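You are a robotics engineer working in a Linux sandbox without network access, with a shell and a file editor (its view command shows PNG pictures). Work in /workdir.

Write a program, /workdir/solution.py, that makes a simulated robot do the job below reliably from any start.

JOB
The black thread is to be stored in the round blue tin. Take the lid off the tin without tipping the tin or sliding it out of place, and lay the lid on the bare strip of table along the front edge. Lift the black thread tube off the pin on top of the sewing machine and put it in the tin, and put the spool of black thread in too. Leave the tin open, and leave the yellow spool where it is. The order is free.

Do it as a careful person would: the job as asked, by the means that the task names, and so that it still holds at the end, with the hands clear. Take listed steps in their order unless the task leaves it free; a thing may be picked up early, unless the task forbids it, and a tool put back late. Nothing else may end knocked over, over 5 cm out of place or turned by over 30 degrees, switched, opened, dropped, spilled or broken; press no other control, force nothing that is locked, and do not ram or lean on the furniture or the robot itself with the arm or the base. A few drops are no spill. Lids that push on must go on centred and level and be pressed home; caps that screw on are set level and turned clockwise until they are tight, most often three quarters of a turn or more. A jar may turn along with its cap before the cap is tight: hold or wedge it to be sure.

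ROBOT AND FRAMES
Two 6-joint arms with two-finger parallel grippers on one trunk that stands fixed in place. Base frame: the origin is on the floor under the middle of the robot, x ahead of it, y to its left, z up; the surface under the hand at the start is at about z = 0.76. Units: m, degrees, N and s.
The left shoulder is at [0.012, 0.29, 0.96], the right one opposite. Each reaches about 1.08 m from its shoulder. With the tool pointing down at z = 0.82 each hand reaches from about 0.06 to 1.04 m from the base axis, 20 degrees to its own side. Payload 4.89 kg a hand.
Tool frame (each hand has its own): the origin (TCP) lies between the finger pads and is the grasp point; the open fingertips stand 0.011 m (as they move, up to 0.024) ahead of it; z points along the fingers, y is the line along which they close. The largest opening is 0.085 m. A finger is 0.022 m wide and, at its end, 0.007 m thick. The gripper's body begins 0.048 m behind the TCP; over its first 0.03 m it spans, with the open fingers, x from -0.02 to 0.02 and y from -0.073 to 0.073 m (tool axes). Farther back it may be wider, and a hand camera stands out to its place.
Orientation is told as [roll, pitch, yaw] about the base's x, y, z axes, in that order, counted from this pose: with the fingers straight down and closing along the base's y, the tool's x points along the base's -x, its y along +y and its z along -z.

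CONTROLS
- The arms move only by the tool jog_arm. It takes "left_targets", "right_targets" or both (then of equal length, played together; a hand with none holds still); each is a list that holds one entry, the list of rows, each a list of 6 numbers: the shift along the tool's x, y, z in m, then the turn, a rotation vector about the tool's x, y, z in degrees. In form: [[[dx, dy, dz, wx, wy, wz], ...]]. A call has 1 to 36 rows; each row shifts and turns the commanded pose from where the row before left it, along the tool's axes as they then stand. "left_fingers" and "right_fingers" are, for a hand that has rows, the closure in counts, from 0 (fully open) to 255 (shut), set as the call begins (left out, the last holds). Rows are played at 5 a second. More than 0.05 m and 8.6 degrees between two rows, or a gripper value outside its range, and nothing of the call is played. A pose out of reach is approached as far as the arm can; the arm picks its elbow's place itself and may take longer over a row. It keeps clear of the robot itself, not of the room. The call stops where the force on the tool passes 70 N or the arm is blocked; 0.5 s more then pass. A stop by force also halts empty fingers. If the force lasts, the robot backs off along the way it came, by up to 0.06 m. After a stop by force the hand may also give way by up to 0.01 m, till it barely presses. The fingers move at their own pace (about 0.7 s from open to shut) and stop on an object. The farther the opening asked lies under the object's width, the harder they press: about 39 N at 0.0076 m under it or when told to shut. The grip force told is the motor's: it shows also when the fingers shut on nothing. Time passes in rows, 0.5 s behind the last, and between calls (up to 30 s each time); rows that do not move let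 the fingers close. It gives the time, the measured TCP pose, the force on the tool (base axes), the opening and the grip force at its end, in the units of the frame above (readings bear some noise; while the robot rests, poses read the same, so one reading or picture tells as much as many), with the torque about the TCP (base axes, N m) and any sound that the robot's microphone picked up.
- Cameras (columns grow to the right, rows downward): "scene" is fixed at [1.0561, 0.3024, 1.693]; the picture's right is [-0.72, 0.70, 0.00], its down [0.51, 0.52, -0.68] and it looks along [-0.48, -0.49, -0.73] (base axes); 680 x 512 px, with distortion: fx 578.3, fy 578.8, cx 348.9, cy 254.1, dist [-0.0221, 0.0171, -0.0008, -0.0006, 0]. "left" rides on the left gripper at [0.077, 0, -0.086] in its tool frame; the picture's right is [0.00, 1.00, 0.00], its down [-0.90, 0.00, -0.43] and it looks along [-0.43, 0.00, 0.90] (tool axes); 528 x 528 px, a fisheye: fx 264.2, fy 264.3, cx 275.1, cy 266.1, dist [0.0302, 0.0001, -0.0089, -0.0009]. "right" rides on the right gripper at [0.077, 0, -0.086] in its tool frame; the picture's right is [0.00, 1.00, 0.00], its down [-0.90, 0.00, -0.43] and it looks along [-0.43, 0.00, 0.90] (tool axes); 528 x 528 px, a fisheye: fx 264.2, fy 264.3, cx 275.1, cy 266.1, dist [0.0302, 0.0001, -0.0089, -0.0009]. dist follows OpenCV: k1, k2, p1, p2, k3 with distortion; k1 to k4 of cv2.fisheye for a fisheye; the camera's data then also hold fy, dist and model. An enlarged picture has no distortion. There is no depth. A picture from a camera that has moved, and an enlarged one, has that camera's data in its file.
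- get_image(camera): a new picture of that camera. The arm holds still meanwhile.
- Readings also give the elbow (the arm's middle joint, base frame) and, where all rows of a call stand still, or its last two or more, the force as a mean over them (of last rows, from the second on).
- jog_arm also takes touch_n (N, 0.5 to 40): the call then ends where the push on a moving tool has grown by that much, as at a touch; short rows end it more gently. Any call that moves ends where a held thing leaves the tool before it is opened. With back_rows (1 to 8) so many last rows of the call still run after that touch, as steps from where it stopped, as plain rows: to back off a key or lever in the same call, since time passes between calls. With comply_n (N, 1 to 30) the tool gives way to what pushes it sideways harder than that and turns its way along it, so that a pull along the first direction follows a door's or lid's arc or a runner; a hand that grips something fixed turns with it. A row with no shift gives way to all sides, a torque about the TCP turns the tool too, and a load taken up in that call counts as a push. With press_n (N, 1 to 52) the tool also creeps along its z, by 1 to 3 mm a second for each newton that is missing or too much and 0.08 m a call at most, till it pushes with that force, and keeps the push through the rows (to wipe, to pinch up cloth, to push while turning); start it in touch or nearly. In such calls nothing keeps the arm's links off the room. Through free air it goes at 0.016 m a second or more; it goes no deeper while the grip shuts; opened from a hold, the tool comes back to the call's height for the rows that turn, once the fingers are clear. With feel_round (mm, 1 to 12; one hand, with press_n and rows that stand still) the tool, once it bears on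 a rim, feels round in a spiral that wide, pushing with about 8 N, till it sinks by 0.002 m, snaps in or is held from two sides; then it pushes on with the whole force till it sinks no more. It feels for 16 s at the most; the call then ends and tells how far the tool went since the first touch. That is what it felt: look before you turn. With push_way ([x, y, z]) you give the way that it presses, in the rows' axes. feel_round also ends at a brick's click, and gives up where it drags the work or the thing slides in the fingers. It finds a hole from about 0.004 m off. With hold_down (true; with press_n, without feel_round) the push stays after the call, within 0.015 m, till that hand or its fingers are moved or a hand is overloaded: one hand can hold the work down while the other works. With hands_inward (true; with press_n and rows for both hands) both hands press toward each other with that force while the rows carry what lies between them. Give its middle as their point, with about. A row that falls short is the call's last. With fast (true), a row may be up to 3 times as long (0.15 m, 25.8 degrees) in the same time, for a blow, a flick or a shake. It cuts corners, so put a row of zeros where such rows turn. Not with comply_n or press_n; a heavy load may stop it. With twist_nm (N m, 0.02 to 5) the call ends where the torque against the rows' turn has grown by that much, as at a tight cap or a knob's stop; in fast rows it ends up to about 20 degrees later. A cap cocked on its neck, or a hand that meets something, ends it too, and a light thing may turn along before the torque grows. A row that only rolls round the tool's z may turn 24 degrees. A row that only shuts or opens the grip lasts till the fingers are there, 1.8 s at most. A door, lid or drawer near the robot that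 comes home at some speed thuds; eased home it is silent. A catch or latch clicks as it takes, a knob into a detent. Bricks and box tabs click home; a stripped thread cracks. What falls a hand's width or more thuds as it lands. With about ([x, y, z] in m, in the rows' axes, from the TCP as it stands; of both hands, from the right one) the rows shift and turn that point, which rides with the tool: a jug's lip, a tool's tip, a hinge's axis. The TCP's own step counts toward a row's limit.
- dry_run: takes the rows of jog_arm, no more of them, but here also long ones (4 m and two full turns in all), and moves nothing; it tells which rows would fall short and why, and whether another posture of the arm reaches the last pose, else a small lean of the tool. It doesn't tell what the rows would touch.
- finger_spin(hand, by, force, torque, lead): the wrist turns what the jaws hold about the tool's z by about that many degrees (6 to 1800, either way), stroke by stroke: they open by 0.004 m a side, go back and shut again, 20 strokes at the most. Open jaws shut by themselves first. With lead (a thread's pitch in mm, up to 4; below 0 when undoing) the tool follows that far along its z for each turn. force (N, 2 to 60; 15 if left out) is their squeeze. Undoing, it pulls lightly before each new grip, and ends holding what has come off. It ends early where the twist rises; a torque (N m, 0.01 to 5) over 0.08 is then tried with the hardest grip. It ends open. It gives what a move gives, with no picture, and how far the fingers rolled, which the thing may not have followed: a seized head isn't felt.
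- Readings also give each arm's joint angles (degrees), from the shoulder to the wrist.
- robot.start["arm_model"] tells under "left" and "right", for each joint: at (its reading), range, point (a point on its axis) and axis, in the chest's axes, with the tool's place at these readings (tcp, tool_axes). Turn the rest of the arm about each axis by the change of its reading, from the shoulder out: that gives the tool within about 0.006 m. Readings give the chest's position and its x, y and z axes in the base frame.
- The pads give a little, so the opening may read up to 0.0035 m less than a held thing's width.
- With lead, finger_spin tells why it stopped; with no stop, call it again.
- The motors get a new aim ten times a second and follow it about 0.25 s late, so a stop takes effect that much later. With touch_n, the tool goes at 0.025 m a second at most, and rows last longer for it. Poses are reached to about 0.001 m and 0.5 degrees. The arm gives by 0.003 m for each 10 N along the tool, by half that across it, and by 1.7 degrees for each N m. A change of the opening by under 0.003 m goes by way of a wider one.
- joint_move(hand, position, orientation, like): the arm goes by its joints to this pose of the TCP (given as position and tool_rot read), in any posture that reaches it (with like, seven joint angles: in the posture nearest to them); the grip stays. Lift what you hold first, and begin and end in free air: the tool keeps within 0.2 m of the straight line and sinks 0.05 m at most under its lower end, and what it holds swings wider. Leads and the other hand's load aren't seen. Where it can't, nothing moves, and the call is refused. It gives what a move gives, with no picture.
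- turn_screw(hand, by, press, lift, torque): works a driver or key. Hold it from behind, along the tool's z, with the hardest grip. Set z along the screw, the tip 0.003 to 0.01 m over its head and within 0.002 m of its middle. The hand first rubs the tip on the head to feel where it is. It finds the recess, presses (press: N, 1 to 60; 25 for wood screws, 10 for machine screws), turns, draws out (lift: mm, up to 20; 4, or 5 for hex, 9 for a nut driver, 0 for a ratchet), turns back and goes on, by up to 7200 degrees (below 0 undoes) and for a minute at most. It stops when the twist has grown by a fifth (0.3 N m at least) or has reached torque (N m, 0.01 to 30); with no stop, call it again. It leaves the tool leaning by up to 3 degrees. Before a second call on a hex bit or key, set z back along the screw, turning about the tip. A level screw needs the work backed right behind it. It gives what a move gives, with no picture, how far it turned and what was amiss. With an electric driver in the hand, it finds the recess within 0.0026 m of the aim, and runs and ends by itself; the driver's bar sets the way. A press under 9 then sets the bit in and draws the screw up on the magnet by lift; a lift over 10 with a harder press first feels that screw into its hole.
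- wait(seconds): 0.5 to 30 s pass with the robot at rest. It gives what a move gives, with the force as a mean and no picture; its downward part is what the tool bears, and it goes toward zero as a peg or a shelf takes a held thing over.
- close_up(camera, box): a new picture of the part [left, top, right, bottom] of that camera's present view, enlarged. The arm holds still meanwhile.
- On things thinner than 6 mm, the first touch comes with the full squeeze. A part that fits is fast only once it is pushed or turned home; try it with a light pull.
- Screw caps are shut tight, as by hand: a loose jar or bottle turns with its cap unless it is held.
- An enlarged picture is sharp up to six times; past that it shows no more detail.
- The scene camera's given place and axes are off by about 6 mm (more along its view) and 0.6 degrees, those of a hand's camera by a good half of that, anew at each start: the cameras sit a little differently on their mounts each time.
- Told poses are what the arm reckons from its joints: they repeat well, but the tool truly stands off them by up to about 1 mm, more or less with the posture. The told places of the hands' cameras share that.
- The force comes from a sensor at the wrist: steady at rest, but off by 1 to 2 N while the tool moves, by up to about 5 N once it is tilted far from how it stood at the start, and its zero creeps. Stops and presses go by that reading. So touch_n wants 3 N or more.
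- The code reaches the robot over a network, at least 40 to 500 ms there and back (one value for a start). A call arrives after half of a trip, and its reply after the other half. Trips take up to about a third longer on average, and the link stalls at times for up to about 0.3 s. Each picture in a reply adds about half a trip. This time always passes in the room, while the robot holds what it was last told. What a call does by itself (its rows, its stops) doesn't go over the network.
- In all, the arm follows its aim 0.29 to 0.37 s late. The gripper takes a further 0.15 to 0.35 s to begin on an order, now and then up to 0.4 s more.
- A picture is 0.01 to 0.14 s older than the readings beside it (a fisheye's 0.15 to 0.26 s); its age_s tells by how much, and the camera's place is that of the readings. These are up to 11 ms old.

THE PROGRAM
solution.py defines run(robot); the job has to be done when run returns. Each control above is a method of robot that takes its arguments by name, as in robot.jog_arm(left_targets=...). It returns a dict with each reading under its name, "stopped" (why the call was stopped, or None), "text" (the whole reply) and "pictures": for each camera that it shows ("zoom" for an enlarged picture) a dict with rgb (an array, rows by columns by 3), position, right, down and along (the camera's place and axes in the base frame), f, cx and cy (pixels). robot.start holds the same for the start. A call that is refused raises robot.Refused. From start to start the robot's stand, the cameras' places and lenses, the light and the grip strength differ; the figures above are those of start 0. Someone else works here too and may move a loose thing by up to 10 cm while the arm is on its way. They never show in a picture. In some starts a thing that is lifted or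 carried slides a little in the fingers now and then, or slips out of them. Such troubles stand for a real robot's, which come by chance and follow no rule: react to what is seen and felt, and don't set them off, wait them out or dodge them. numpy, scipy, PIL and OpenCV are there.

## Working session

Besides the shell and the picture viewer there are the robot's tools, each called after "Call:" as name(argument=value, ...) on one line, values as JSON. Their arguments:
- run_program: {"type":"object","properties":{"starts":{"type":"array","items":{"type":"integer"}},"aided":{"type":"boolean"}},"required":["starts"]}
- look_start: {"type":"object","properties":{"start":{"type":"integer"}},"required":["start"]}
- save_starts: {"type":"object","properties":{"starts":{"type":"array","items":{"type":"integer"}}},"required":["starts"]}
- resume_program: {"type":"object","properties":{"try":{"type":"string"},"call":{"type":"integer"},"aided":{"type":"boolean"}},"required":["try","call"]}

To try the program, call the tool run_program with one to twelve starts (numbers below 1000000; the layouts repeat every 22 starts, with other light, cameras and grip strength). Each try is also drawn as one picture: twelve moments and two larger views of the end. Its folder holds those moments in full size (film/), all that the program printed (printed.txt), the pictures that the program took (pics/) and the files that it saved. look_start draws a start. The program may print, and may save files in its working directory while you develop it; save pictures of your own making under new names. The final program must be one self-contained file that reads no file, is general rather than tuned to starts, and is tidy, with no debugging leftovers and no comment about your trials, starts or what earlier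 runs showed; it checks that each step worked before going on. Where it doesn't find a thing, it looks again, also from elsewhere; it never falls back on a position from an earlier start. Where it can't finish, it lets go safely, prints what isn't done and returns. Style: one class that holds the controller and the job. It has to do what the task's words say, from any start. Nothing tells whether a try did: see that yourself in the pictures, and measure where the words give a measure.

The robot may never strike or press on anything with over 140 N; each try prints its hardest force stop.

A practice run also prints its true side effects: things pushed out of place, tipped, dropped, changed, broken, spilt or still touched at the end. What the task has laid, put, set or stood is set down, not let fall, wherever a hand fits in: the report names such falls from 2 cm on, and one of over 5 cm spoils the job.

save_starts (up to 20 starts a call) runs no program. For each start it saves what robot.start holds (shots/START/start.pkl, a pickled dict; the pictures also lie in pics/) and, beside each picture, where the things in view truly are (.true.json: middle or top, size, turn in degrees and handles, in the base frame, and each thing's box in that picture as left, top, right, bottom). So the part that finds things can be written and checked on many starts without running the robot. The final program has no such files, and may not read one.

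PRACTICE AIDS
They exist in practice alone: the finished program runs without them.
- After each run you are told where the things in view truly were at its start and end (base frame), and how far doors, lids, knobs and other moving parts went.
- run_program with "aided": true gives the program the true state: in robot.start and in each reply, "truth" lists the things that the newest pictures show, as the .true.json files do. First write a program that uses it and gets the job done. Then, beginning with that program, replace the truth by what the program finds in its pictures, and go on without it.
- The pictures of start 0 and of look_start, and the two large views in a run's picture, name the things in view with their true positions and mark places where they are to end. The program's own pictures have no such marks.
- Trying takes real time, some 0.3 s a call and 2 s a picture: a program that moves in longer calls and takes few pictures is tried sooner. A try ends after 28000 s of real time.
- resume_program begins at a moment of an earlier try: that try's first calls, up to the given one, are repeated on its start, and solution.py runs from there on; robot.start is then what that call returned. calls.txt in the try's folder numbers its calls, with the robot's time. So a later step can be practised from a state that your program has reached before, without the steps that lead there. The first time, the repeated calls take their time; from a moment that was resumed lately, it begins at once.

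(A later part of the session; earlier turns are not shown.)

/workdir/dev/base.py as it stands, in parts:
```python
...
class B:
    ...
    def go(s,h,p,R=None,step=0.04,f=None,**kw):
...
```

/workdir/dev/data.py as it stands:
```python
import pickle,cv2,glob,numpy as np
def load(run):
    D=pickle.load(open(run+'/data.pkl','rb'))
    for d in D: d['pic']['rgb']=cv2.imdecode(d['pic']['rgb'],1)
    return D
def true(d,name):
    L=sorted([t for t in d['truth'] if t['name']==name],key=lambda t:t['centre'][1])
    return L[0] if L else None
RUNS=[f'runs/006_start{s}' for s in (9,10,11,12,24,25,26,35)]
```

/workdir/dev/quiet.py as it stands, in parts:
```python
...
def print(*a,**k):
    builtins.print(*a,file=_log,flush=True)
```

View /workdir/v/a.png

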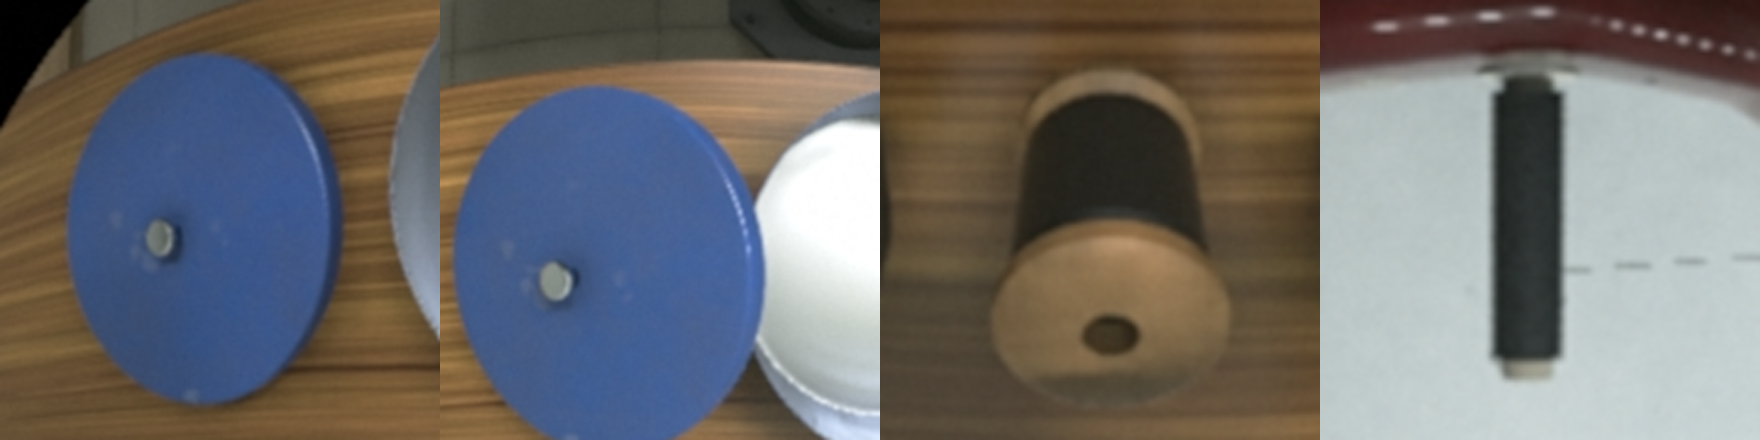

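```bash
cd /workdir; cat > dev/main.py <<'E'
"""Store the black thread in the round blue tin.

The right hand does the work and sees with its own camera; the left hand stands aside.
It lays the lid on the bare front strip, then sets the thread tube and the black spool into the tin.
Everything is looked at again just before it is gripped, and once more after it has been let go.
"""
import cv2
import numpy as np
from scipy import ndimage, optimize
from scipy.spatial.transform import Rotation

UP = np.array([0.0, 0.0, 1.0])
TABLE = 0.76

# The hand.
CAMERA = np.array([0.077, 0.0, -0.086])  # in the tool frame
FULL_OPENING = 0.0853
FINGERTIPS = 0.024  # ahead of the TCP when nearly shut
ROW_TIME = 0.2
TOUCH = 4.0
TRAVEL = TABLE + 0.16  # TCP height at which the hand and its load clear the tin

# Round things, told by the circle of their upper edge; the skirt hangs below that circle.
LID = dict(radius=0.0994, skirt=0.0145)
TIN = dict(radius=0.098, skirt=0.0)
TIN_HEIGHT = 0.085
TIN_FLOOR = TABLE + 0.004
KNOB_WIDTH = 0.021
KNOB_GRIP = 0.0285  # TCP over the lid's upper edge with the shut fingertips just clear of the lid
RIM_SPOKES = 120

# Reels of thread, as stacks of cylinders: (from, to along the axis, radius, is it black).
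TUBE = dict(name="thread tube", width=0.013, length=0.056, stands=False, side=-1,
            parts=[(-0.028, -0.025, 0.005, 0), (-0.025, 0.025, 0.0066, 1), (0.025, 0.028, 0.005, 0)])
SPOOL = dict(name="black spool", width=0.028, length=0.043, stands=True, side=1,
             parts=[(-0.0215, -0.0185, 0.014, 0), (-0.0185, 0.0185, 0.0125, 1), (0.0185, 0.0215, 0.014, 0)])
GOOD_MATCH = 0.72

# The map of the room on which top views are drawn.
CELL = 0.004
GRID = np.stack(np.meshgrid(np.arange(0.2, 1.25, CELL), np.arange(-0.9, 0.8, CELL), indexing="ij"), -1)


# ---------------------------------------------------------------- geometry

def unit(vectors):
    return vectors / np.linalg.norm(vectors, axis=-1, keepdims=True)


def at(place, height):
    """The point over a place, or the points over an array of places, at that height."""
    place = np.asarray(place, float)[..., :2]
    return np.concatenate([place, np.full(place.shape[:-1] + (1,), height)], -1)


def apart(one, other):
    """Distance in the plane of the table."""
    return np.linalg.norm(np.asarray(one)[..., :2] - np.asarray(other)[..., :2], axis=-1)


def tool_axes(yaw=0.0, lean=0.0):
    """Fingers down, swung forward by lean and then turned about the vertical by yaw (degrees)."""
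    return Rotation.from_euler("yz", [-lean, yaw], degrees=True).as_matrix() @ np.diag([-1.0, 1.0, -1.0])


def spokes(axis, count):
    """Unit vectors all round an axis."""
    first = unit(np.cross(axis, [1.0, 0.0, 0.0] if abs(axis[0]) < 0.8 else [0.0, 1.0, 0.0]))
    angles = np.linspace(0, 2 * np.pi, count, endpoint=False)[:, None]
    return np.cos(angles) * first + np.sin(angles) * np.cross(axis, first)


# ---------------------------------------------------------------- the fisheye camera

def view_of(picture):
    """A hand camera's picture as the camera's data and a few colour layers."""
    rgb = cv2.GaussianBlur(picture["rgb"].astype(np.float32), (0, 0), 0.7)
    red, green, blue = rgb.transpose(2, 0, 1)
    total = red + green + blue + 20
    return dict(position=np.array(picture["position"]),
                axes=np.column_stack([picture[key] for key in ("right", "down", "along")]),
                focal=np.array([picture["f"], picture["fy"]]),
                middle=np.array([picture["cx"], picture["cy"]]),
                lens=np.append(picture["dist"][::-1], 1.0),
                blue=(blue - red) / total,
                red=(red - green) / total,
                yellow=(2 * green - red - blue) / total,
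                light=2 * rgb.max(2) - rgb.min(2))


def remounted(view, mount):
    """The view with the camera shifted and turned on its mount."""
    return dict(view, position=view["position"] + view["axes"] @ mount[:3],
                axes=view["axes"] @ Rotation.from_rotvec(mount[3:]).as_matrix())


def project(view, points):
    local = (points - view["position"]) @ view["axes"]
    side = np.hypot(local[..., 0], local[..., 1]) + 1e-12
    angle = np.arctan2(side, local[..., 2])
    bent = angle * np.polyval(view["lens"], np.minimum(angle, 1.5) ** 2)
    return local[..., :2] * (bent / side)[..., None] * view["focal"] + view["middle"]


def rays(view, pixels):
    flat = (np.asarray(pixels) - view["middle"]) / view["focal"]
    angle = bent = np.linalg.norm(flat, axis=-1, keepdims=True) + 1e-12
    for _ in range(5):
        angle = bent / np.polyval(view["lens"], angle ** 2)
    return np.concatenate([flat / bent * np.sin(angle), np.cos(angle)], -1) @ view["axes"].T


def on_plane(view, pixels, point, normal=UP):
    ways = rays(view, pixels)
    return view["position"] + ways * ((point - view["position"]) @ normal / (ways @ normal))[..., None]


def sample(view, layer, points):
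    """A colour layer's values where a two-dimensional array of points shows in the view."""
    pixels = project(view, points).astype(np.float32)
    return cv2.remap(view[layer], pixels[..., 0], pixels[..., 1], cv2.INTER_LINEAR)


def top_view(view, layer, height):
    return sample(view, layer, at(GRID, height))


# ---------------------------------------------------------------- finding the lid and the tin

def best_disc(mask, radius):
    """Where on the map a disc of that radius stands out best: (contrast, place)."""
    reach = int((radius + 0.02) / CELL)
    distance = np.hypot(*np.mgrid[-reach:reach + 1, -reach:reach + 1]) * CELL
    inside, around = distance < radius, (distance >= radius) & (distance < radius + 0.02)
    contrast = cv2.filter2D(mask.astype(np.float32), -1, inside / inside.sum() - around / around.sum())
    return contrast.max(), GRID[np.unravel_index(contrast.argmax(), contrast.shape)]


def spot_lid(view, heights):
    """The rough centre of the lid, a blue disc at one of these heights, or None."""
    found = [best_disc(top_view(view, "blue", height) > 0.1, LID["radius"]) + (height,) for height in heights]
    contrast, place, height = max(found, key=lambda disc: disc[0])
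    return at(place, height) if contrast > 0.55 else None


def spot_tin(view):
    """The rough centre of the open tin's rim, a grey disc, or None."""
    blue = top_view(view, "blue", TABLE + TIN_HEIGHT)
    contrast, place = best_disc((blue > -0.11) & (blue < 0.15), TIN["radius"])
    return at(place, TABLE + TIN_HEIGHT) if contrast > 0.45 else None


def rim_pixels(view, shape, centre, axis, span):
    """Pixels of the edges that lie within span of a round thing's expected outline."""
    out = spokes(axis, RIM_SPOKES)
    rim = centre + out * shape["radius"]
    skirt_shows = np.sum((view["position"] - rim) * out, 1) > 0
    rim -= np.outer(skirt_shows, axis * shape["skirt"])
    steps = np.arange(-span, span, 0.0004)
    points = rim[:, None] + out[:, None] * steps[:, None]
    fall = -ndimage.gaussian_filter1d(sample(view, "blue", points), 3, axis=1, order=1, mode="nearest")
    best = fall.argmax(1)
    sharp = (fall.max(1) > 0.013) & (best > 2) & (best < len(steps) - 3)
    return project(view, points[np.arange(RIM_SPOKES), best][sharp])


def rim_errors(view, pixels, shape, centre, axis):
    """How far outside the round thing's outline these pixels' rays pass."""
    levels = (centre, centre - axis * shape["skirt"])
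    gaps = [np.linalg.norm(on_plane(view, pixels, level, axis) - level, axis=-1) for level in levels]
    return np.minimum(*gaps) - shape["radius"]


def rim_shows(views, shape, centre, axis):
    """Whether every view has edges along a good part of the outline."""
    errors = [rim_errors(view, rim_pixels(view, shape, centre, axis, 0.005), shape, centre, axis) for view in views]
    return min(np.sum(np.abs(error) < 0.0015) for error in errors) > 0.35 * RIM_SPOKES


def fit_rim(views, shape, centre, axis=UP, freedoms=2):
    """Fit x and y (2 freedoms), also z (3) or also the tilt (5): (centre, axis), or None."""
    def posed(change):
        change = np.pad(change, (0, 5 - freedoms))
        return centre + change[:3], unit(axis + np.append(change[3:], 0) / shape["radius"])

    def errors(change):
        return np.concatenate([rim_errors(view, edge, shape, *posed(change)) for view, edge in zip(views, edges)]
                              + [0.02 * change])

    for span in (0.025, 0.015, 0.008, 0.005):
        edges = [rim_pixels(view, shape, centre, axis, span) for view in views]
        fit = optimize.least_squares(errors, np.zeros(freedoms), loss="cauchy", f_scale=span / 10, x_scale=0.001)
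        centre, axis = posed(fit.x)
    return (centre, axis) if rim_shows(views, shape, centre, axis) else None


def fit_mount(views, centres):
    """How the camera sits on its mount, from the closed lid seen from several sides: (mount, lid's centre)."""
    def errors(guess):
        lid = at(guess[6:], centres[0][2])
        gaps = [rim_errors(remounted(view, guess[:6]), edge, LID, lid, UP) for view, edge in zip(views, edges)]
        return np.concatenate(gaps + [guess[:3] * 0.1, guess[3:6] * 0.08])

    edges = [rim_pixels(view, LID, centre, UP, 0.015) for view, centre in zip(views, centres)]
    guess = np.append(np.zeros(6), np.mean(centres, 0)[:2])
    for scale in (0.003, 0.0004):
        guess = optimize.least_squares(errors, guess, loss="cauchy", f_scale=scale, x_scale=0.001).x
    return guess[:6], at(guess[6:], centres[0][2])


# ---------------------------------------------------------------- finding the rest

def bare_table(views, tin):
    """The map's cells where some view shows wood."""
    ring = (apart(GRID, tin) > 0.13) & (apart(GRID, tin) < 0.2)
    bare = np.zeros(GRID.shape[:2], bool)
    for view in views:
        warmth = -top_view(view, "blue", TABLE)
        wood = (warmth > 0.55 * np.percentile(warmth[ring], 70)) & (top_view(view, "yellow", TABLE) > -0.12)
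        bare |= wood & (apart(GRID, view["position"]) < 1.6 * (view["position"][2] - TABLE))
    return ndimage.median_filter(bare, 3)


def lid_places(bare, tin, margin):
    """The map's cells where the lid would lie along the front edge, that far from everything else."""
    room = ndimage.distance_transform_edt(bare & (apart(GRID, tin) > TIN["radius"])) * CELL
    free = room > LID["radius"] + margin
    return free & (GRID[..., 0] < GRID[..., 0][free].min(initial=np.inf) + 0.06 - 2 * margin)


def spot_colour(view, layer, level, height, area):
    """The middle of the largest patch of a colour, if it covers that area at that height, or None."""
    labels, count = ndimage.label(top_view(view, layer, height) > level)
    sizes = np.bincount(labels.ravel())[1:]
    if not count or sizes.max() * CELL ** 2 < area:
        return None
    return at(GRID[labels == 1 + sizes.argmax()].mean(0), height)


def black_patches(view):
    """Compact patches much darker than what is round them: (corner, blackness in a window, centroid, area)."""
    light, patches = view["light"], []
    for level in np.median(light) * np.geomspace(0.12, 0.7, 9):
        count, labels, stats, centroids = cv2.connectedComponentsWithStats((light < level).astype(np.uint8))
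        for label in range(1, count):
            left, top, width, height, area = stats[label]
            if area < 40 or max(width, height) > 130 or min(left, top) < 6:
                continue
            window = np.s_[top - 6:top + height + 6, left - 6:left + width + 6]
            away = ndimage.distance_transform_edt(labels[window] != label)
            inner, outer = np.median(light[window][away == 0]), np.median(light[window][(away > 2) & (away < 5)])
            if outer > 1.8 * inner and 0.2 < (level - inner) / (outer - inner) < 0.65:
                blackness = np.clip(1.5 - 2 * (light[window] - inner) / (outer - inner), 0, 1) * (away < 2)
                patches.append((np.array([left - 6, top - 6]), blackness, centroids[label], area))
    return patches


def overlap(view, patch, reel, centre, axis):
    """How well the thread of a reel in that pose covers a black patch, from 0 to 1."""
    corner, blackness = patch[:2]
    fine, pad = 3, 8
    blackness = np.pad(blackness, pad)
    canvas = np.zeros(np.multiply(blackness.shape, fine), np.uint8)
    ring, eye = spokes(axis, 16), (view["position"] - centre) @ axis
    for low, high, radius, black in sorted(reel["parts"], key=lambda part: -max(part[0] - eye, eye - part[1])):
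        pixels = project(view, centre + np.vstack([axis * low + ring * radius, axis * high + ring * radius]))
        hull = cv2.convexHull(np.int32(((pixels - corner + pad + 0.5) * fine - 0.5) * 16))
        cv2.fillConvexPoly(canvas, hull, 255 * black, cv2.LINE_8, 4)
    drawn = cv2.resize(canvas, blackness.shape[::-1], interpolation=cv2.INTER_AREA) / 255
    return np.minimum(drawn, blackness).sum() / np.maximum(drawn, blackness).sum()


def match_reel(view, patch, reel, posed, steps):
    """Vary a pose, posed(change), till it covers the patch best: (overlap, centre, axis)."""
    def cost(change):
        return -overlap(view, patch, reel, *posed(change * steps))

    simplex = np.vstack([np.zeros(len(steps)), np.eye(len(steps))])
    fit = optimize.minimize(cost, simplex[0], method="Nelder-Mead",
                            options=dict(initial_simplex=simplex, xatol=0.03, fatol=0.003, maxfev=120))
    return (-fit.fun, *posed(fit.x * steps))


def resting_matches(view, patch, reel, floor):
    """The reel matched to a patch as lying on the floor, and as standing if it can stand."""
    corner, blackness, centroid, area = patch
    lying = on_plane(view, centroid, UP * (floor + reel["width"] / 2))
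    seen = area * (np.linalg.norm(lying - view["position"]) / view["focal"][0]) ** 2
    if not 0.15 < seen / (reel["width"] * reel["length"]) < 1.5:
        return []
    outline = on_plane(view, np.argwhere(blackness > 0.5)[:, ::-1] + corner, lying)[:, :2]
    along = np.linalg.eigh(np.cov(outline.T))[1][:, 1]
    matches = []
    for heading in np.arctan2(along[1], along[0]) + np.array([0, np.pi / 2][:1 + reel["stands"]]):
        matches.append(match_reel(view, patch, reel, lambda change: (
            lying + at(change, 0), at([np.cos(heading + change[2]), np.sin(heading + change[2])], 0)),
            np.array([0.002, 0.002, 0.25])))
    if reel["stands"]:
        standing = on_plane(view, centroid, UP * (floor + reel["length"] / 2))
        standing += at(unit(at(standing - view["position"], 0)), 0) * reel["width"] / 3
        matches.append(match_reel(view, patch, reel, lambda change: (standing + at(change, 0), UP), np.full(2, 0.003)))
    return matches


def spot_resting(view, reel, near, radius):
    """The reel as it rests on the table or in the tin, within radius of a place: (centre, axis), or None."""
    matches = [(GOOD_MATCH, None)]
    for patch in black_patches(view):
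        if rays(view, patch[2])[2] < -0.4 and apart(on_plane(view, patch[2], UP * TABLE), near) < radius:
            matches += resting_matches(view, patch, reel, TABLE)
    best = max(matches, key=lambda match: match[0])
    return None if best[1] is None else best[1:]


def spot_on_pin(view, near, radius):
    """The centre of the tube as it stands above the table, within radius of a point, or None."""
    low, high, thread_radius, _ = TUBE["parts"][1]
    matches = [(GOOD_MATCH, None)]
    for patch in black_patches(view):
        way = rays(view, patch[2])
        point = view["position"] + way * view["focal"][0] * np.sqrt((high - low) * 2 * thread_radius / patch[3])
        if np.linalg.norm(point - near) < radius and point[2] > TABLE + 0.12:
            frame = np.vstack([spokes(way, 4)[:2], way])
            matches.append(match_reel(view, patch, TUBE, lambda change: (point + change @ frame, UP),
                                      np.array([0.001, 0.001, 0.008])))
    return max(matches, key=lambda match: match[0])[1]
E
cat > /tmp/c.py <<'E'
import sys,time; sys.path.insert(0,'dev')
from data import *; import main; from main import *
np.set_printoptions(precision=1,suppress=True,linewidth=170)
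def cal(D):
    V=[view_of(d['pic']) for d in D if d['tag']=='cal']
    C=[spot_lid(v,[TABLE+.0855]) for v in V]
    return fit_mount(V,C),V
if __name__=='__main__':
  for run in RUNS:
    D=load(run); (m,c),V=cal(D)
    tin=np.array(true(D[0],'trimmings tin')['centre'])
    print(run,'lid',(c-tin)[:2]*1e3,rim_shows([remounted(v,m) for v in V],LID,c,UP))
    W=lambda tag:[(remounted(view_of(d['pic']),m),d) for d in D if d['tag']==tag]
    s=''
    for tag in('hover','knob'):
        v,d=W(tag)[0]; r=fit_rim([v],LID,c,UP,3); s+=f' {tag} {(r[0]-at(tin,.8455))*1e3}'
    for tag in('tin','tin2','spoolheld','spoollost','spoolfar'):
        v,d=W(tag)[0]; g=spot_tin(v); r=None if g is None else fit_rim([v],TIN,g); s+=f' {tag} {None if g is None else (g-tin)[:2]*1e3} {r and (r[0]-tin)[:2]*1e3}'
    print('  ',s)
    L=W('lidlost'); t=true(L[0][1],'lid'); g=spot_lid(L[0][0],TABLE+np.array([.015,.05,.09])); r=fit_rim([v for v,_ in L[1:]],LID,g,UP,5)
    print('   lidlost',t['centre'],t['tilt'],g*1e3,r and (r[0]*1e3,round(np.degrees(np.arccos(r[1][2])),1)))
    s=''
    for tag in('tubefar','tubenear'):
        v,d=W(tag)[0]; t=np.array(true(d,'thread tube')['centre']); r=spot_on_pin(v,t,.25); s+=f' {tag} {None if r is None else (r-t)*1e3}'
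    print('  ',s)
E
time python /tmp/c.py
```

```text
runs/006_start9 lid [-0.7 -0.7] True
    hover [-1.  -0.7 -0.2] knob [-0.8 -0.6 -0. ] tin [1. 0.] [-0.8 -0.7] tin2 [1. 0.] [-0.5 -0.8] spoolheld [1. 0.] None spoollost [1. 0.] [-0.6  0.4] spoolfar [1. 0.] None
   lidlost [0.555, -0.174, 0.857] 9 [ 556. -168.  850.] (array([ 555.3, -175. ,  856.5]), np.float64(10.5))
    tubefar [10.1 -2.  -5.2] tubenear [-170.3   29.7   36.3]
runs/006_start10 lid [0.5 0.5] True
    hover [0.  0.3 0.4] knob [0.2 0.7 0.9] tin [1. 0.] [ 0.5 -0.4] tin2 [1. 0.] [ 0.5 -0.1] spoolheld [1. 0.] [-0.9 -0.6] spoollost [1. 0.] [ 0.  -0.2] spoolfar [1. 0.] None
   lidlost [0.459, -0.293, 0.822] 28 [ 460. -276.  810.] (array([ 460.6, -291.9,  819. ]), np.float64(27.7))
    tubefar [ 5.7 -0.8 -2.3] tubenear [-166.4   33.5   32.4]
runs/006_start11 lid [-0.5  0.3] True
    hover [-1.6 -0.2  1.4] knob [-1.4  0.2  1.4] tin [-1.  0.] [-0.5 -0.1] tin2 [-1.  0.] [-0.9  0.1] spoolheld [-1. -4.] None spoollost [-1.  0.] [-1.1  0.4] spoolfar [-1.  0.] None
   lidlost [0.506, -0.278, 0.825] 30 [ 504. -264.  810.] (array([ 505.4, -276.9,  822.3]), np.float64(29.6))
    tubefar [ 5.7  0.7 -1.7] tubenear [-168.2   33.9   35.8]
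runs/006_start12 lid [ 0.2 -1.2] True
    hover [-0.7 -1.1  0.8] knob [-0.5 -1.3  1. ] tin [1. 0.] [ 0.1 -0.4] tin2 [1. 0.] [ 0.1 -0.3] spoolheld None None spoollost [1. 0.] [0.4 0.7] spoolfar [1. 0.] None
   lidlost [0.555, -0.172, 0.857] 9 [ 556. -164.  850.] (array([ 555.6, -173. ,  856.8]), np.float64(10.3))
    tubefar [15.4 -5.6 -5.1] tubenear [-175.3   32.    37.1]
runs/006_start24 lid [-0.   0.3] True
    hover [-0.1  0.5 -0.1] knob [0.2 0.2 0. ] tin [-1.  0.] [0.1 0.2] tin2 [-1.  0.] [ 0.1 -0.1] spoolheld [-1.  0.] [ 0.3 -0.1] spoollost [-1.  0.] [-0.1 -0. ] spoolfar [-1.  0.] None
   lidlost [0.506, -0.324, 0.819] 26 [ 504. -308.  810.] (array([ 506.4, -322.7,  815.8]), np.float64(25.9))
    tubefar [18.4  0.3 -6. ] tubenear [-171.6   30.4   39.6]
runs/006_start25 lid [ 0.5 -0.3] True
    hover [-0.8 -0.5  1.2] knob [-1.1 -0.3  1. ] tin [1. 0.] [0.4 0.4] tin2 [1. 0.] [0.1 0.4] spoolheld [1. 0.] [-0.7 -0.8] spoollost [1. 0.] [0.7 0.2] spoolfar [1. 0.] None
   lidlost [0.554, -0.291, 0.823] 28 [ 556. -276.  810.] (array([ 555.4, -290.7,  819.4]), np.float64(28.3))
    tubefar [ 9.  -1.9 -2.3] tubenear [-177.3   31.4   34.2]
runs/006_start26 lid [0.6 0.1] True
    hover [ 0.  -0.3  0.3] knob [-0.1 -0.6  0.4] tin [1. 0.] [ 0.3 -0.6] tin2 [1. 0.] [ 0.3 -0.6] spoolheld [1. 0.] None spoollost [1. 4.] [-0.2  2.1] spoolfar [1. 0.] None
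   lidlost [0.468, -0.287, 0.823] 29 [ 468. -276.  810.] (array([ 468.7, -285.8,  819. ]), np.float64(29.2))
    tubefar [ 9.8 -0.1 -3.4] tubenear [-178.1   27.2   34.4]
runs/006_start35 lid [-0.3 -0.3] True
    hover [-1.7 -0.5  1.8] knob [-2.1 -0.4  1.6] tin [1. 0.] [-0.2 -0.6] tin2 [1. 0.] [-0.5 -0.6] spoolheld None None spoollost [-3.  4.] [-0.7  0.5] spoolfar [-3. -4.] None
   lidlost [0.455, -0.328, 0.819] 25 [ 456. -316.  810.] (array([ 456. , -328.3,  815. ]), np.float64(25.1))
    tubefar [15.5  1.8 -4.5] tubenear [-170.6   29.    31.4]
real	0m13.459s
user	0m11.692s
sys	0m0.583s
```

```bash
cd /workdir && ls -la . dev runs && cat dev/main.py
```

```text
.:
total 40
drwxr-xr-x  8 agent agent 4096 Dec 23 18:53 .
drwxr-xr-x 22 root  root  4096 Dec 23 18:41 ..
drwxr-xr-x  2 agent agent 4096 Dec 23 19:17 dev
drwxr-xr-x  2 agent agent 4096 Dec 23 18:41 pics
drwxr-xr-x 20 agent agent 4096 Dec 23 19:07 runs
drwxr-xr-x 42 agent agent 4096 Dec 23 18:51 shots
-rw-r--r--  1 agent agent 6346 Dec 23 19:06 solution.py
drwxr-xr-x  3 agent agent 4096 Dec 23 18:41 start0
drwxr-xr-x  2 agent agent 4096 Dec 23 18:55 v

dev:
total 56
drwxr-xr-x 2 agent agent  4096 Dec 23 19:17 .
drwxr-xr-x 8 agent agent  4096 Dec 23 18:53 ..
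-rw-r--r-- 1 agent agent  2692 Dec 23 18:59 base.py
-rw-r--r-- 1 agent agent   369 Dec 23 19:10 data.py
-rw-r--r-- 1 agent agent  1627 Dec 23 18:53 e1.py
-rw-r--r-- 1 agent agent  2961 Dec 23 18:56 e2.py
-rw-r--r-- 1 agent agent  3550 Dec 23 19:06 e3.py
-rw-r--r-- 1 agent agent 15898 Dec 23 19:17 main.py
-rw-r--r-- 1 agent agent   766 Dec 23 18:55 mont.py
-rw-r--r-- 1 agent agent   104 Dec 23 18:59 quiet.py
-rw-r--r-- 1 agent agent  3125 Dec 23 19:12 vis.py

runs:
total 80
drwxr-xr-x 20 agent agent 4096 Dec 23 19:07 .
drwxr-xr-x  8 agent agent 4096 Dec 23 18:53 ..
drwxr-xr-x  4 agent agent 4096 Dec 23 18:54 003_start0
drwxr-xr-x  4 agent agent 4096 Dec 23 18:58 004_start0
drwxr-xr-x  4 agent agent 4096 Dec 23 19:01 005_start1
drwxr-xr-x  4 agent agent 4096 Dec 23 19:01 005_start2
drwxr-xr-x  4 agent agent 4096 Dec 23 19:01 005_start3
drwxr-xr-x  4 agent agent 4096 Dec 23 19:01 005_start4
drwxr-xr-x  4 agent agent 4096 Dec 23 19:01 005_start5
drwxr-xr-x  4 agent agent 4096 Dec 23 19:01 005_start6
drwxr-xr-x  4 agent agent 4096 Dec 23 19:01 005_start7
drwxr-xr-x  4 agent agent 4096 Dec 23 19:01 005_start8
drwxr-xr-x  4 agent agent 4096 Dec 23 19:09 006_start10
drwxr-xr-x  4 agent agent 4096 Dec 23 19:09 006_start11
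drwxr-xr-x  4 agent agent 4096 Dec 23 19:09 006_start12
drwxr-xr-x  4 agent agent 4096 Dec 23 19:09 006_start24
drwxr-xr-x  4 agent agent 4096 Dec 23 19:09 006_start25
drwxr-xr-x  4 agent agent 4096 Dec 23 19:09 006_start26
drwxr-xr-x  4 agent agent 4096 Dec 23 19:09 006_start35
drwxr-xr-x  4 agent agent 4096 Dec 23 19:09 006_start9
"""Store the black thread in the round blue tin.

The right hand does the work and sees with its own camera; the left hand stands aside.
It lays the lid on the bare front strip, then sets the thread tube and the black spool into the tin.
Everything is looked at again just before it is gripped, and once more after it has been let go.
"""
import cv2
import numpy as np
from scipy import ndimage, optimize
from scipy.spatial.transform import Rotation

UP = np.array([0.0, 0.0, 1.0])
TABLE = 0.76

# The hand.
CAMERA = np.array([0.077, 0.0, -0.086])  # in the tool frame
FULL_OPENING = 0.0853
FINGERTIPS = 0.024  # ahead of the TCP when nearly shut
ROW_TIME = 0.2
TOUCH = 4.0
TRAVEL = TABLE + 0.16  # TCP height at which the hand and its load clear the tin

# Round things, told by the circle of their upper edge; the skirt hangs below that circle.
LID = dict(radius=0.0994, skirt=0.0145)
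TIN = dict(radius=0.098, skirt=0.0)
TIN_HEIGHT = 0.085
TIN_FLOOR = TABLE + 0.004
KNOB_WIDTH = 0.021
KNOB_GRIP = 0.0285  # TCP over the lid's upper edge with the shut fingertips just clear of the lid
RIM_SPOKES = 120

# Reels of thread, as stacks of cylinders: (from, to along the axis, radius, is it black).
TUBE = dict(name="thread tube", width=0.013, length=0.056, stands=False, side=-1,
            parts=[(-0.028, -0.025, 0.005, 0), (-0.025, 0.025, 0.0066, 1), (0.025, 0.028, 0.005, 0)])
SPOOL = dict(name="black spool", width=0.028, length=0.043, stands=True, side=1,
             parts=[(-0.0215, -0.0185, 0.014, 0), (-0.0185, 0.0185, 0.0125, 1), (0.0185, 0.0215, 0.014, 0)])
GOOD_MATCH = 0.72

# The map of the room on which top views are drawn.
CELL = 0.004
GRID = np.stack(np.meshgrid(np.arange(0.2, 1.25, CELL), np.arange(-0.9, 0.8, CELL), indexing="ij"), -1)


# ---------------------------------------------------------------- geometry

def unit(vectors):
    return vectors / np.linalg.norm(vectors, axis=-1, keepdims=True)


def at(place, height):
    """The point over a place, or the points over an array of places, at that height."""
    place = np.asarray(place, float)[..., :2]
    return np.concatenate([place, np.full(place.shape[:-1] + (1,), height)], -1)


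def apart(one, other):
    """Distance in the plane of the table."""
    return np.linalg.norm(np.asarray(one)[..., :2] - np.asarray(other)[..., :2], axis=-1)


def tool_axes(yaw=0.0, lean=0.0):
    """Fingers down, swung forward by lean and then turned about the vertical by yaw (degrees)."""
    return Rotation.from_euler("yz", [-lean, yaw], degrees=True).as_matrix() @ np.diag([-1.0, 1.0, -1.0])


def spokes(axis, count):
    """Unit vectors all round an axis."""
    first = unit(np.cross(axis, [1.0, 0.0, 0.0] if abs(axis[0]) < 0.8 else [0.0, 1.0, 0.0]))
    angles = np.linspace(0, 2 * np.pi, count, endpoint=False)[:, None]
    return np.cos(angles) * first + np.sin(angles) * np.cross(axis, first)


# ---------------------------------------------------------------- the fisheye camera

def view_of(picture):
    """A hand camera's picture as the camera's data and a few colour layers."""
    rgb = cv2.GaussianBlur(picture["rgb"].astype(np.float32), (0, 0), 0.7)
    red, green, blue = rgb.transpose(2, 0, 1)
    total = red + green + blue + 20
    return dict(position=np.array(picture["position"]),
                axes=np.column_stack([picture[key] for key in ("right", "down", "along")]),
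                focal=np.array([picture["f"], picture["fy"]]),
                middle=np.array([picture["cx"], picture["cy"]]),
                lens=np.append(picture["dist"][::-1], 1.0),
                blue=(blue - red) / total,
                red=(red - green) / total,
                yellow=(2 * green - red - blue) / total,
                light=2 * rgb.max(2) - rgb.min(2))


def remounted(view, mount):
    """The view with the camera shifted and turned on its mount."""
    return dict(view, position=view["position"] + view["axes"] @ mount[:3],
                axes=view["axes"] @ Rotation.from_rotvec(mount[3:]).as_matrix())


def project(view, points):
    local = (points - view["position"]) @ view["axes"]
    side = np.hypot(local[..., 0], local[..., 1]) + 1e-12
    angle = np.arctan2(side, local[..., 2])
    bent = angle * np.polyval(view["lens"], np.minimum(angle, 1.5) ** 2)
    return local[..., :2] * (bent / side)[..., None] * view["focal"] + view["middle"]


def rays(view, pixels):
    flat = (np.asarray(pixels) - view["middle"]) / view["focal"]
    angle = bent = np.linalg.norm(flat, axis=-1, keepdims=True) + 1e-12
    for _ in range(5):
        angle = bent / np.polyval(view["lens"], angle ** 2)
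    return np.concatenate([flat / bent * np.sin(angle), np.cos(angle)], -1) @ view["axes"].T


def on_plane(view, pixels, point, normal=UP):
    ways = rays(view, pixels)
    return view["position"] + ways * ((point - view["position"]) @ normal / (ways @ normal))[..., None]


def sample(view, layer, points):
    """A colour layer's values where a two-dimensional array of points shows in the view."""
    pixels = project(view, points).astype(np.float32)
    return cv2.remap(view[layer], pixels[..., 0], pixels[..., 1], cv2.INTER_LINEAR)


def top_view(view, layer, height):
    return sample(view, layer, at(GRID, height))


# ---------------------------------------------------------------- finding the lid and the tin

def best_disc(mask, radius):
    """Where on the map a disc of that radius stands out best: (contrast, place)."""
    reach = int((radius + 0.02) / CELL)
    distance = np.hypot(*np.mgrid[-reach:reach + 1, -reach:reach + 1]) * CELL
    inside, around = distance < radius, (distance >= radius) & (distance < radius + 0.02)
    contrast = cv2.filter2D(mask.astype(np.float32), -1, inside / inside.sum() - around / around.sum())
    return contrast.max(), GRID[np.unravel_index(contrast.argmax(), contrast.shape)]


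def spot_lid(view, heights):
    """The rough centre of the lid, a blue disc at one of these heights, or None."""
    found = [best_disc(top_view(view, "blue", height) > 0.1, LID["radius"]) + (height,) for height in heights]
    contrast, place, height = max(found, key=lambda disc: disc[0])
    return at(place, height) if contrast > 0.55 else None


def spot_tin(view):
    """The rough centre of the open tin's rim, a grey disc, or None."""
    blue = top_view(view, "blue", TABLE + TIN_HEIGHT)
    contrast, place = best_disc((blue > -0.11) & (blue < 0.15), TIN["radius"])
    return at(place, TABLE + TIN_HEIGHT) if contrast > 0.45 else None


def rim_pixels(view, shape, centre, axis, span):
    """Pixels of the edges that lie within span of a round thing's expected outline."""
    out = spokes(axis, RIM_SPOKES)
    rim = centre + out * shape["radius"]
    skirt_shows = np.sum((view["position"] - rim) * out, 1) > 0
    rim -= np.outer(skirt_shows, axis * shape["skirt"])
    steps = np.arange(-span, span, 0.0004)
    points = rim[:, None] + out[:, None] * steps[:, None]
    fall = -ndimage.gaussian_filter1d(sample(view, "blue", points), 3, axis=1, order=1, mode="nearest")
    best = fall.argmax(1)
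    sharp = (fall.max(1) > 0.013) & (best > 2) & (best < len(steps) - 3)
    return project(view, points[np.arange(RIM_SPOKES), best][sharp])


def rim_errors(view, pixels, shape, centre, axis):
    """How far outside the round thing's outline these pixels' rays pass."""
    levels = (centre, centre - axis * shape["skirt"])
    gaps = [np.linalg.norm(on_plane(view, pixels, level, axis) - level, axis=-1) for level in levels]
    return np.minimum(*gaps) - shape["radius"]


def rim_shows(views, shape, centre, axis):
    """Whether every view has edges along a good part of the outline."""
    errors = [rim_errors(view, rim_pixels(view, shape, centre, axis, 0.005), shape, centre, axis) for view in views]
    return min(np.sum(np.abs(error) < 0.0015) for error in errors) > 0.35 * RIM_SPOKES


def fit_rim(views, shape, centre, axis=UP, freedoms=2):
    """Fit x and y (2 freedoms), also z (3) or also the tilt (5): (centre, axis), or None."""
    def posed(change):
        change = np.pad(change, (0, 5 - freedoms))
        return centre + change[:3], unit(axis + np.append(change[3:], 0) / shape["radius"])

    def errors(change):
        return np.concatenate([rim_errors(view, edge, shape, *posed(change)) for view, edge in zip(views, edges)]
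                              + [0.02 * change])

    for span in (0.025, 0.015, 0.008, 0.005):
        edges = [rim_pixels(view, shape, centre, axis, span) for view in views]
        fit = optimize.least_squares(errors, np.zeros(freedoms), loss="cauchy", f_scale=span / 10, x_scale=0.001)
        centre, axis = posed(fit.x)
    return (centre, axis) if rim_shows(views, shape, centre, axis) else None


def fit_mount(views, centres):
    """How the camera sits on its mount, from the closed lid seen from several sides: (mount, lid's centre)."""
    def errors(guess):
        lid = at(guess[6:], centres[0][2])
        gaps = [rim_errors(remounted(view, guess[:6]), edge, LID, lid, UP) for view, edge in zip(views, edges)]
        return np.concatenate(gaps + [guess[:3] * 0.1, guess[3:6] * 0.08])

    edges = [rim_pixels(view, LID, centre, UP, 0.015) for view, centre in zip(views, centres)]
    guess = np.append(np.zeros(6), np.mean(centres, 0)[:2])
    for scale in (0.003, 0.0004):
        guess = optimize.least_squares(errors, guess, loss="cauchy", f_scale=scale, x_scale=0.001).x
    return guess[:6], at(guess[6:], centres[0][2])


# ---------------------------------------------------------------- finding the rest

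def bare_table(views, tin):
    """The map's cells where some view shows wood."""
    ring = (apart(GRID, tin) > 0.13) & (apart(GRID, tin) < 0.2)
    bare = np.zeros(GRID.shape[:2], bool)
    for view in views:
        warmth = -top_view(view, "blue", TABLE)
        wood = (warmth > 0.55 * np.percentile(warmth[ring], 70)) & (top_view(view, "yellow", TABLE) > -0.12)
        bare |= wood & (apart(GRID, view["position"]) < 1.6 * (view["position"][2] - TABLE))
    return ndimage.median_filter(bare, 3)


def lid_places(bare, tin, margin):
    """The map's cells where the lid would lie along the front edge, that far from everything else."""
    room = ndimage.distance_transform_edt(bare & (apart(GRID, tin) > TIN["radius"])) * CELL
    free = room > LID["radius"] + margin
    return free & (GRID[..., 0] < GRID[..., 0][free].min(initial=np.inf) + 0.06 - 2 * margin)


def spot_colour(view, layer, level, height, area):
    """The middle of the largest patch of a colour, if it covers that area at that height, or None."""
    labels, count = ndimage.label(top_view(view, layer, height) > level)
    sizes = np.bincount(labels.ravel())[1:]
    if not count or sizes.max() * CELL ** 2 < area:
        return None
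    return at(GRID[labels == 1 + sizes.argmax()].mean(0), height)


def black_patches(view):
    """Compact patches much darker than what is round them: (corner, blackness in a window, centroid, area)."""
    light, patches = view["light"], []
    for level in np.median(light) * np.geomspace(0.12, 0.7, 9):
        count, labels, stats, centroids = cv2.connectedComponentsWithStats((light < level).astype(np.uint8))
        for label in range(1, count):
            left, top, width, height, area = stats[label]
            if area < 40 or max(width, height) > 130 or min(left, top) < 6:
                continue
            window = np.s_[top - 6:top + height + 6, left - 6:left + width + 6]
            away = ndimage.distance_transform_edt(labels[window] != label)
            inner, outer = np.median(light[window][away == 0]), np.median(light[window][(away > 2) & (away < 5)])
            if outer > 1.8 * inner and 0.2 < (level - inner) / (outer - inner) < 0.65:
                blackness = np.clip(1.5 - 2 * (light[window] - inner) / (outer - inner), 0, 1) * (away < 2)
                patches.append((np.array([left - 6, top - 6]), blackness, centroids[label], area))
    return patches


def overlap(view, patch, reel, centre, axis):
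    """How well the thread of a reel in that pose covers a black patch, from 0 to 1."""
    corner, blackness = patch[:2]
    fine, pad = 3, 8
    blackness = np.pad(blackness, pad)
    canvas = np.zeros(np.multiply(blackness.shape, fine), np.uint8)
    ring, eye = spokes(axis, 16), (view["position"] - centre) @ axis
    for low, high, radius, black in sorted(reel["parts"], key=lambda part: -max(part[0] - eye, eye - part[1])):
        pixels = project(view, centre + np.vstack([axis * low + ring * radius, axis * high + ring * radius]))
        hull = cv2.convexHull(np.int32(((pixels - corner + pad + 0.5) * fine - 0.5) * 16))
        cv2.fillConvexPoly(canvas, hull, 255 * black, cv2.LINE_8, 4)
    drawn = cv2.resize(canvas, blackness.shape[::-1], interpolation=cv2.INTER_AREA) / 255
    return np.minimum(drawn, blackness).sum() / np.maximum(drawn, blackness).sum()


def match_reel(view, patch, reel, posed, steps):
    """Vary a pose, posed(change), till it covers the patch best: (overlap, centre, axis)."""
    def cost(change):
        return -overlap(view, patch, reel, *posed(change * steps))

    simplex = np.vstack([np.zeros(len(steps)), np.eye(len(steps))])
    fit = optimize.minimize(cost, simplex[0], method="Nelder-Mead",
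                            options=dict(initial_simplex=simplex, xatol=0.03, fatol=0.003, maxfev=120))
    return (-fit.fun, *posed(fit.x * steps))


def resting_matches(view, patch, reel, floor):
    """The reel matched to a patch as lying on the floor, and as standing if it can stand."""
    corner, blackness, centroid, area = patch
    lying = on_plane(view, centroid, UP * (floor + reel["width"] / 2))
    seen = area * (np.linalg.norm(lying - view["position"]) / view["focal"][0]) ** 2
    if not 0.15 < seen / (reel["width"] * reel["length"]) < 1.5:
        return []
    outline = on_plane(view, np.argwhere(blackness > 0.5)[:, ::-1] + corner, lying)[:, :2]
    along = np.linalg.eigh(np.cov(outline.T))[1][:, 1]
    matches = []
    for heading in np.arctan2(along[1], along[0]) + np.array([0, np.pi / 2][:1 + reel["stands"]]):
        matches.append(match_reel(view, patch, reel, lambda change: (
            lying + at(change, 0), at([np.cos(heading + change[2]), np.sin(heading + change[2])], 0)),
            np.array([0.002, 0.002, 0.25])))
    if reel["stands"]:
        standing = on_plane(view, centroid, UP * (floor + reel["length"] / 2))
        standing += at(unit(at(standing - view["position"], 0)), 0) * reel["width"] / 3
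        matches.append(match_reel(view, patch, reel, lambda change: (standing + at(change, 0), UP), np.full(2, 0.003)))
    return matches


def spot_resting(view, reel, near, radius):
    """The reel as it rests on the table or in the tin, within radius of a place: (centre, axis), or None."""
    matches = [(GOOD_MATCH, None)]
    for patch in black_patches(view):
        if rays(view, patch[2])[2] < -0.4 and apart(on_plane(view, patch[2], UP * TABLE), near) < radius:
            matches += resting_matches(view, patch, reel, TABLE)
    best = max(matches, key=lambda match: match[0])
    return None if best[1] is None else best[1:]


def spot_on_pin(view, near, radius):
    """The centre of the tube as it stands above the table, within radius of a point, or None."""
    low, high, thread_radius, _ = TUBE["parts"][1]
    matches = [(GOOD_MATCH, None)]
    for patch in black_patches(view):
        way = rays(view, patch[2])
        point = view["position"] + way * view["focal"][0] * np.sqrt((high - low) * 2 * thread_radius / patch[3])
        if np.linalg.norm(point - near) < radius and point[2] > TABLE + 0.12:
            frame = np.vstack([spokes(way, 4)[:2], way])
            matches.append(match_reel(view, patch, TUBE, lambda change: (point + change @ frame, UP),
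                                      np.array([0.001, 0.001, 0.008])))
    return max(matches, key=lambda match: match[0])[1]
```

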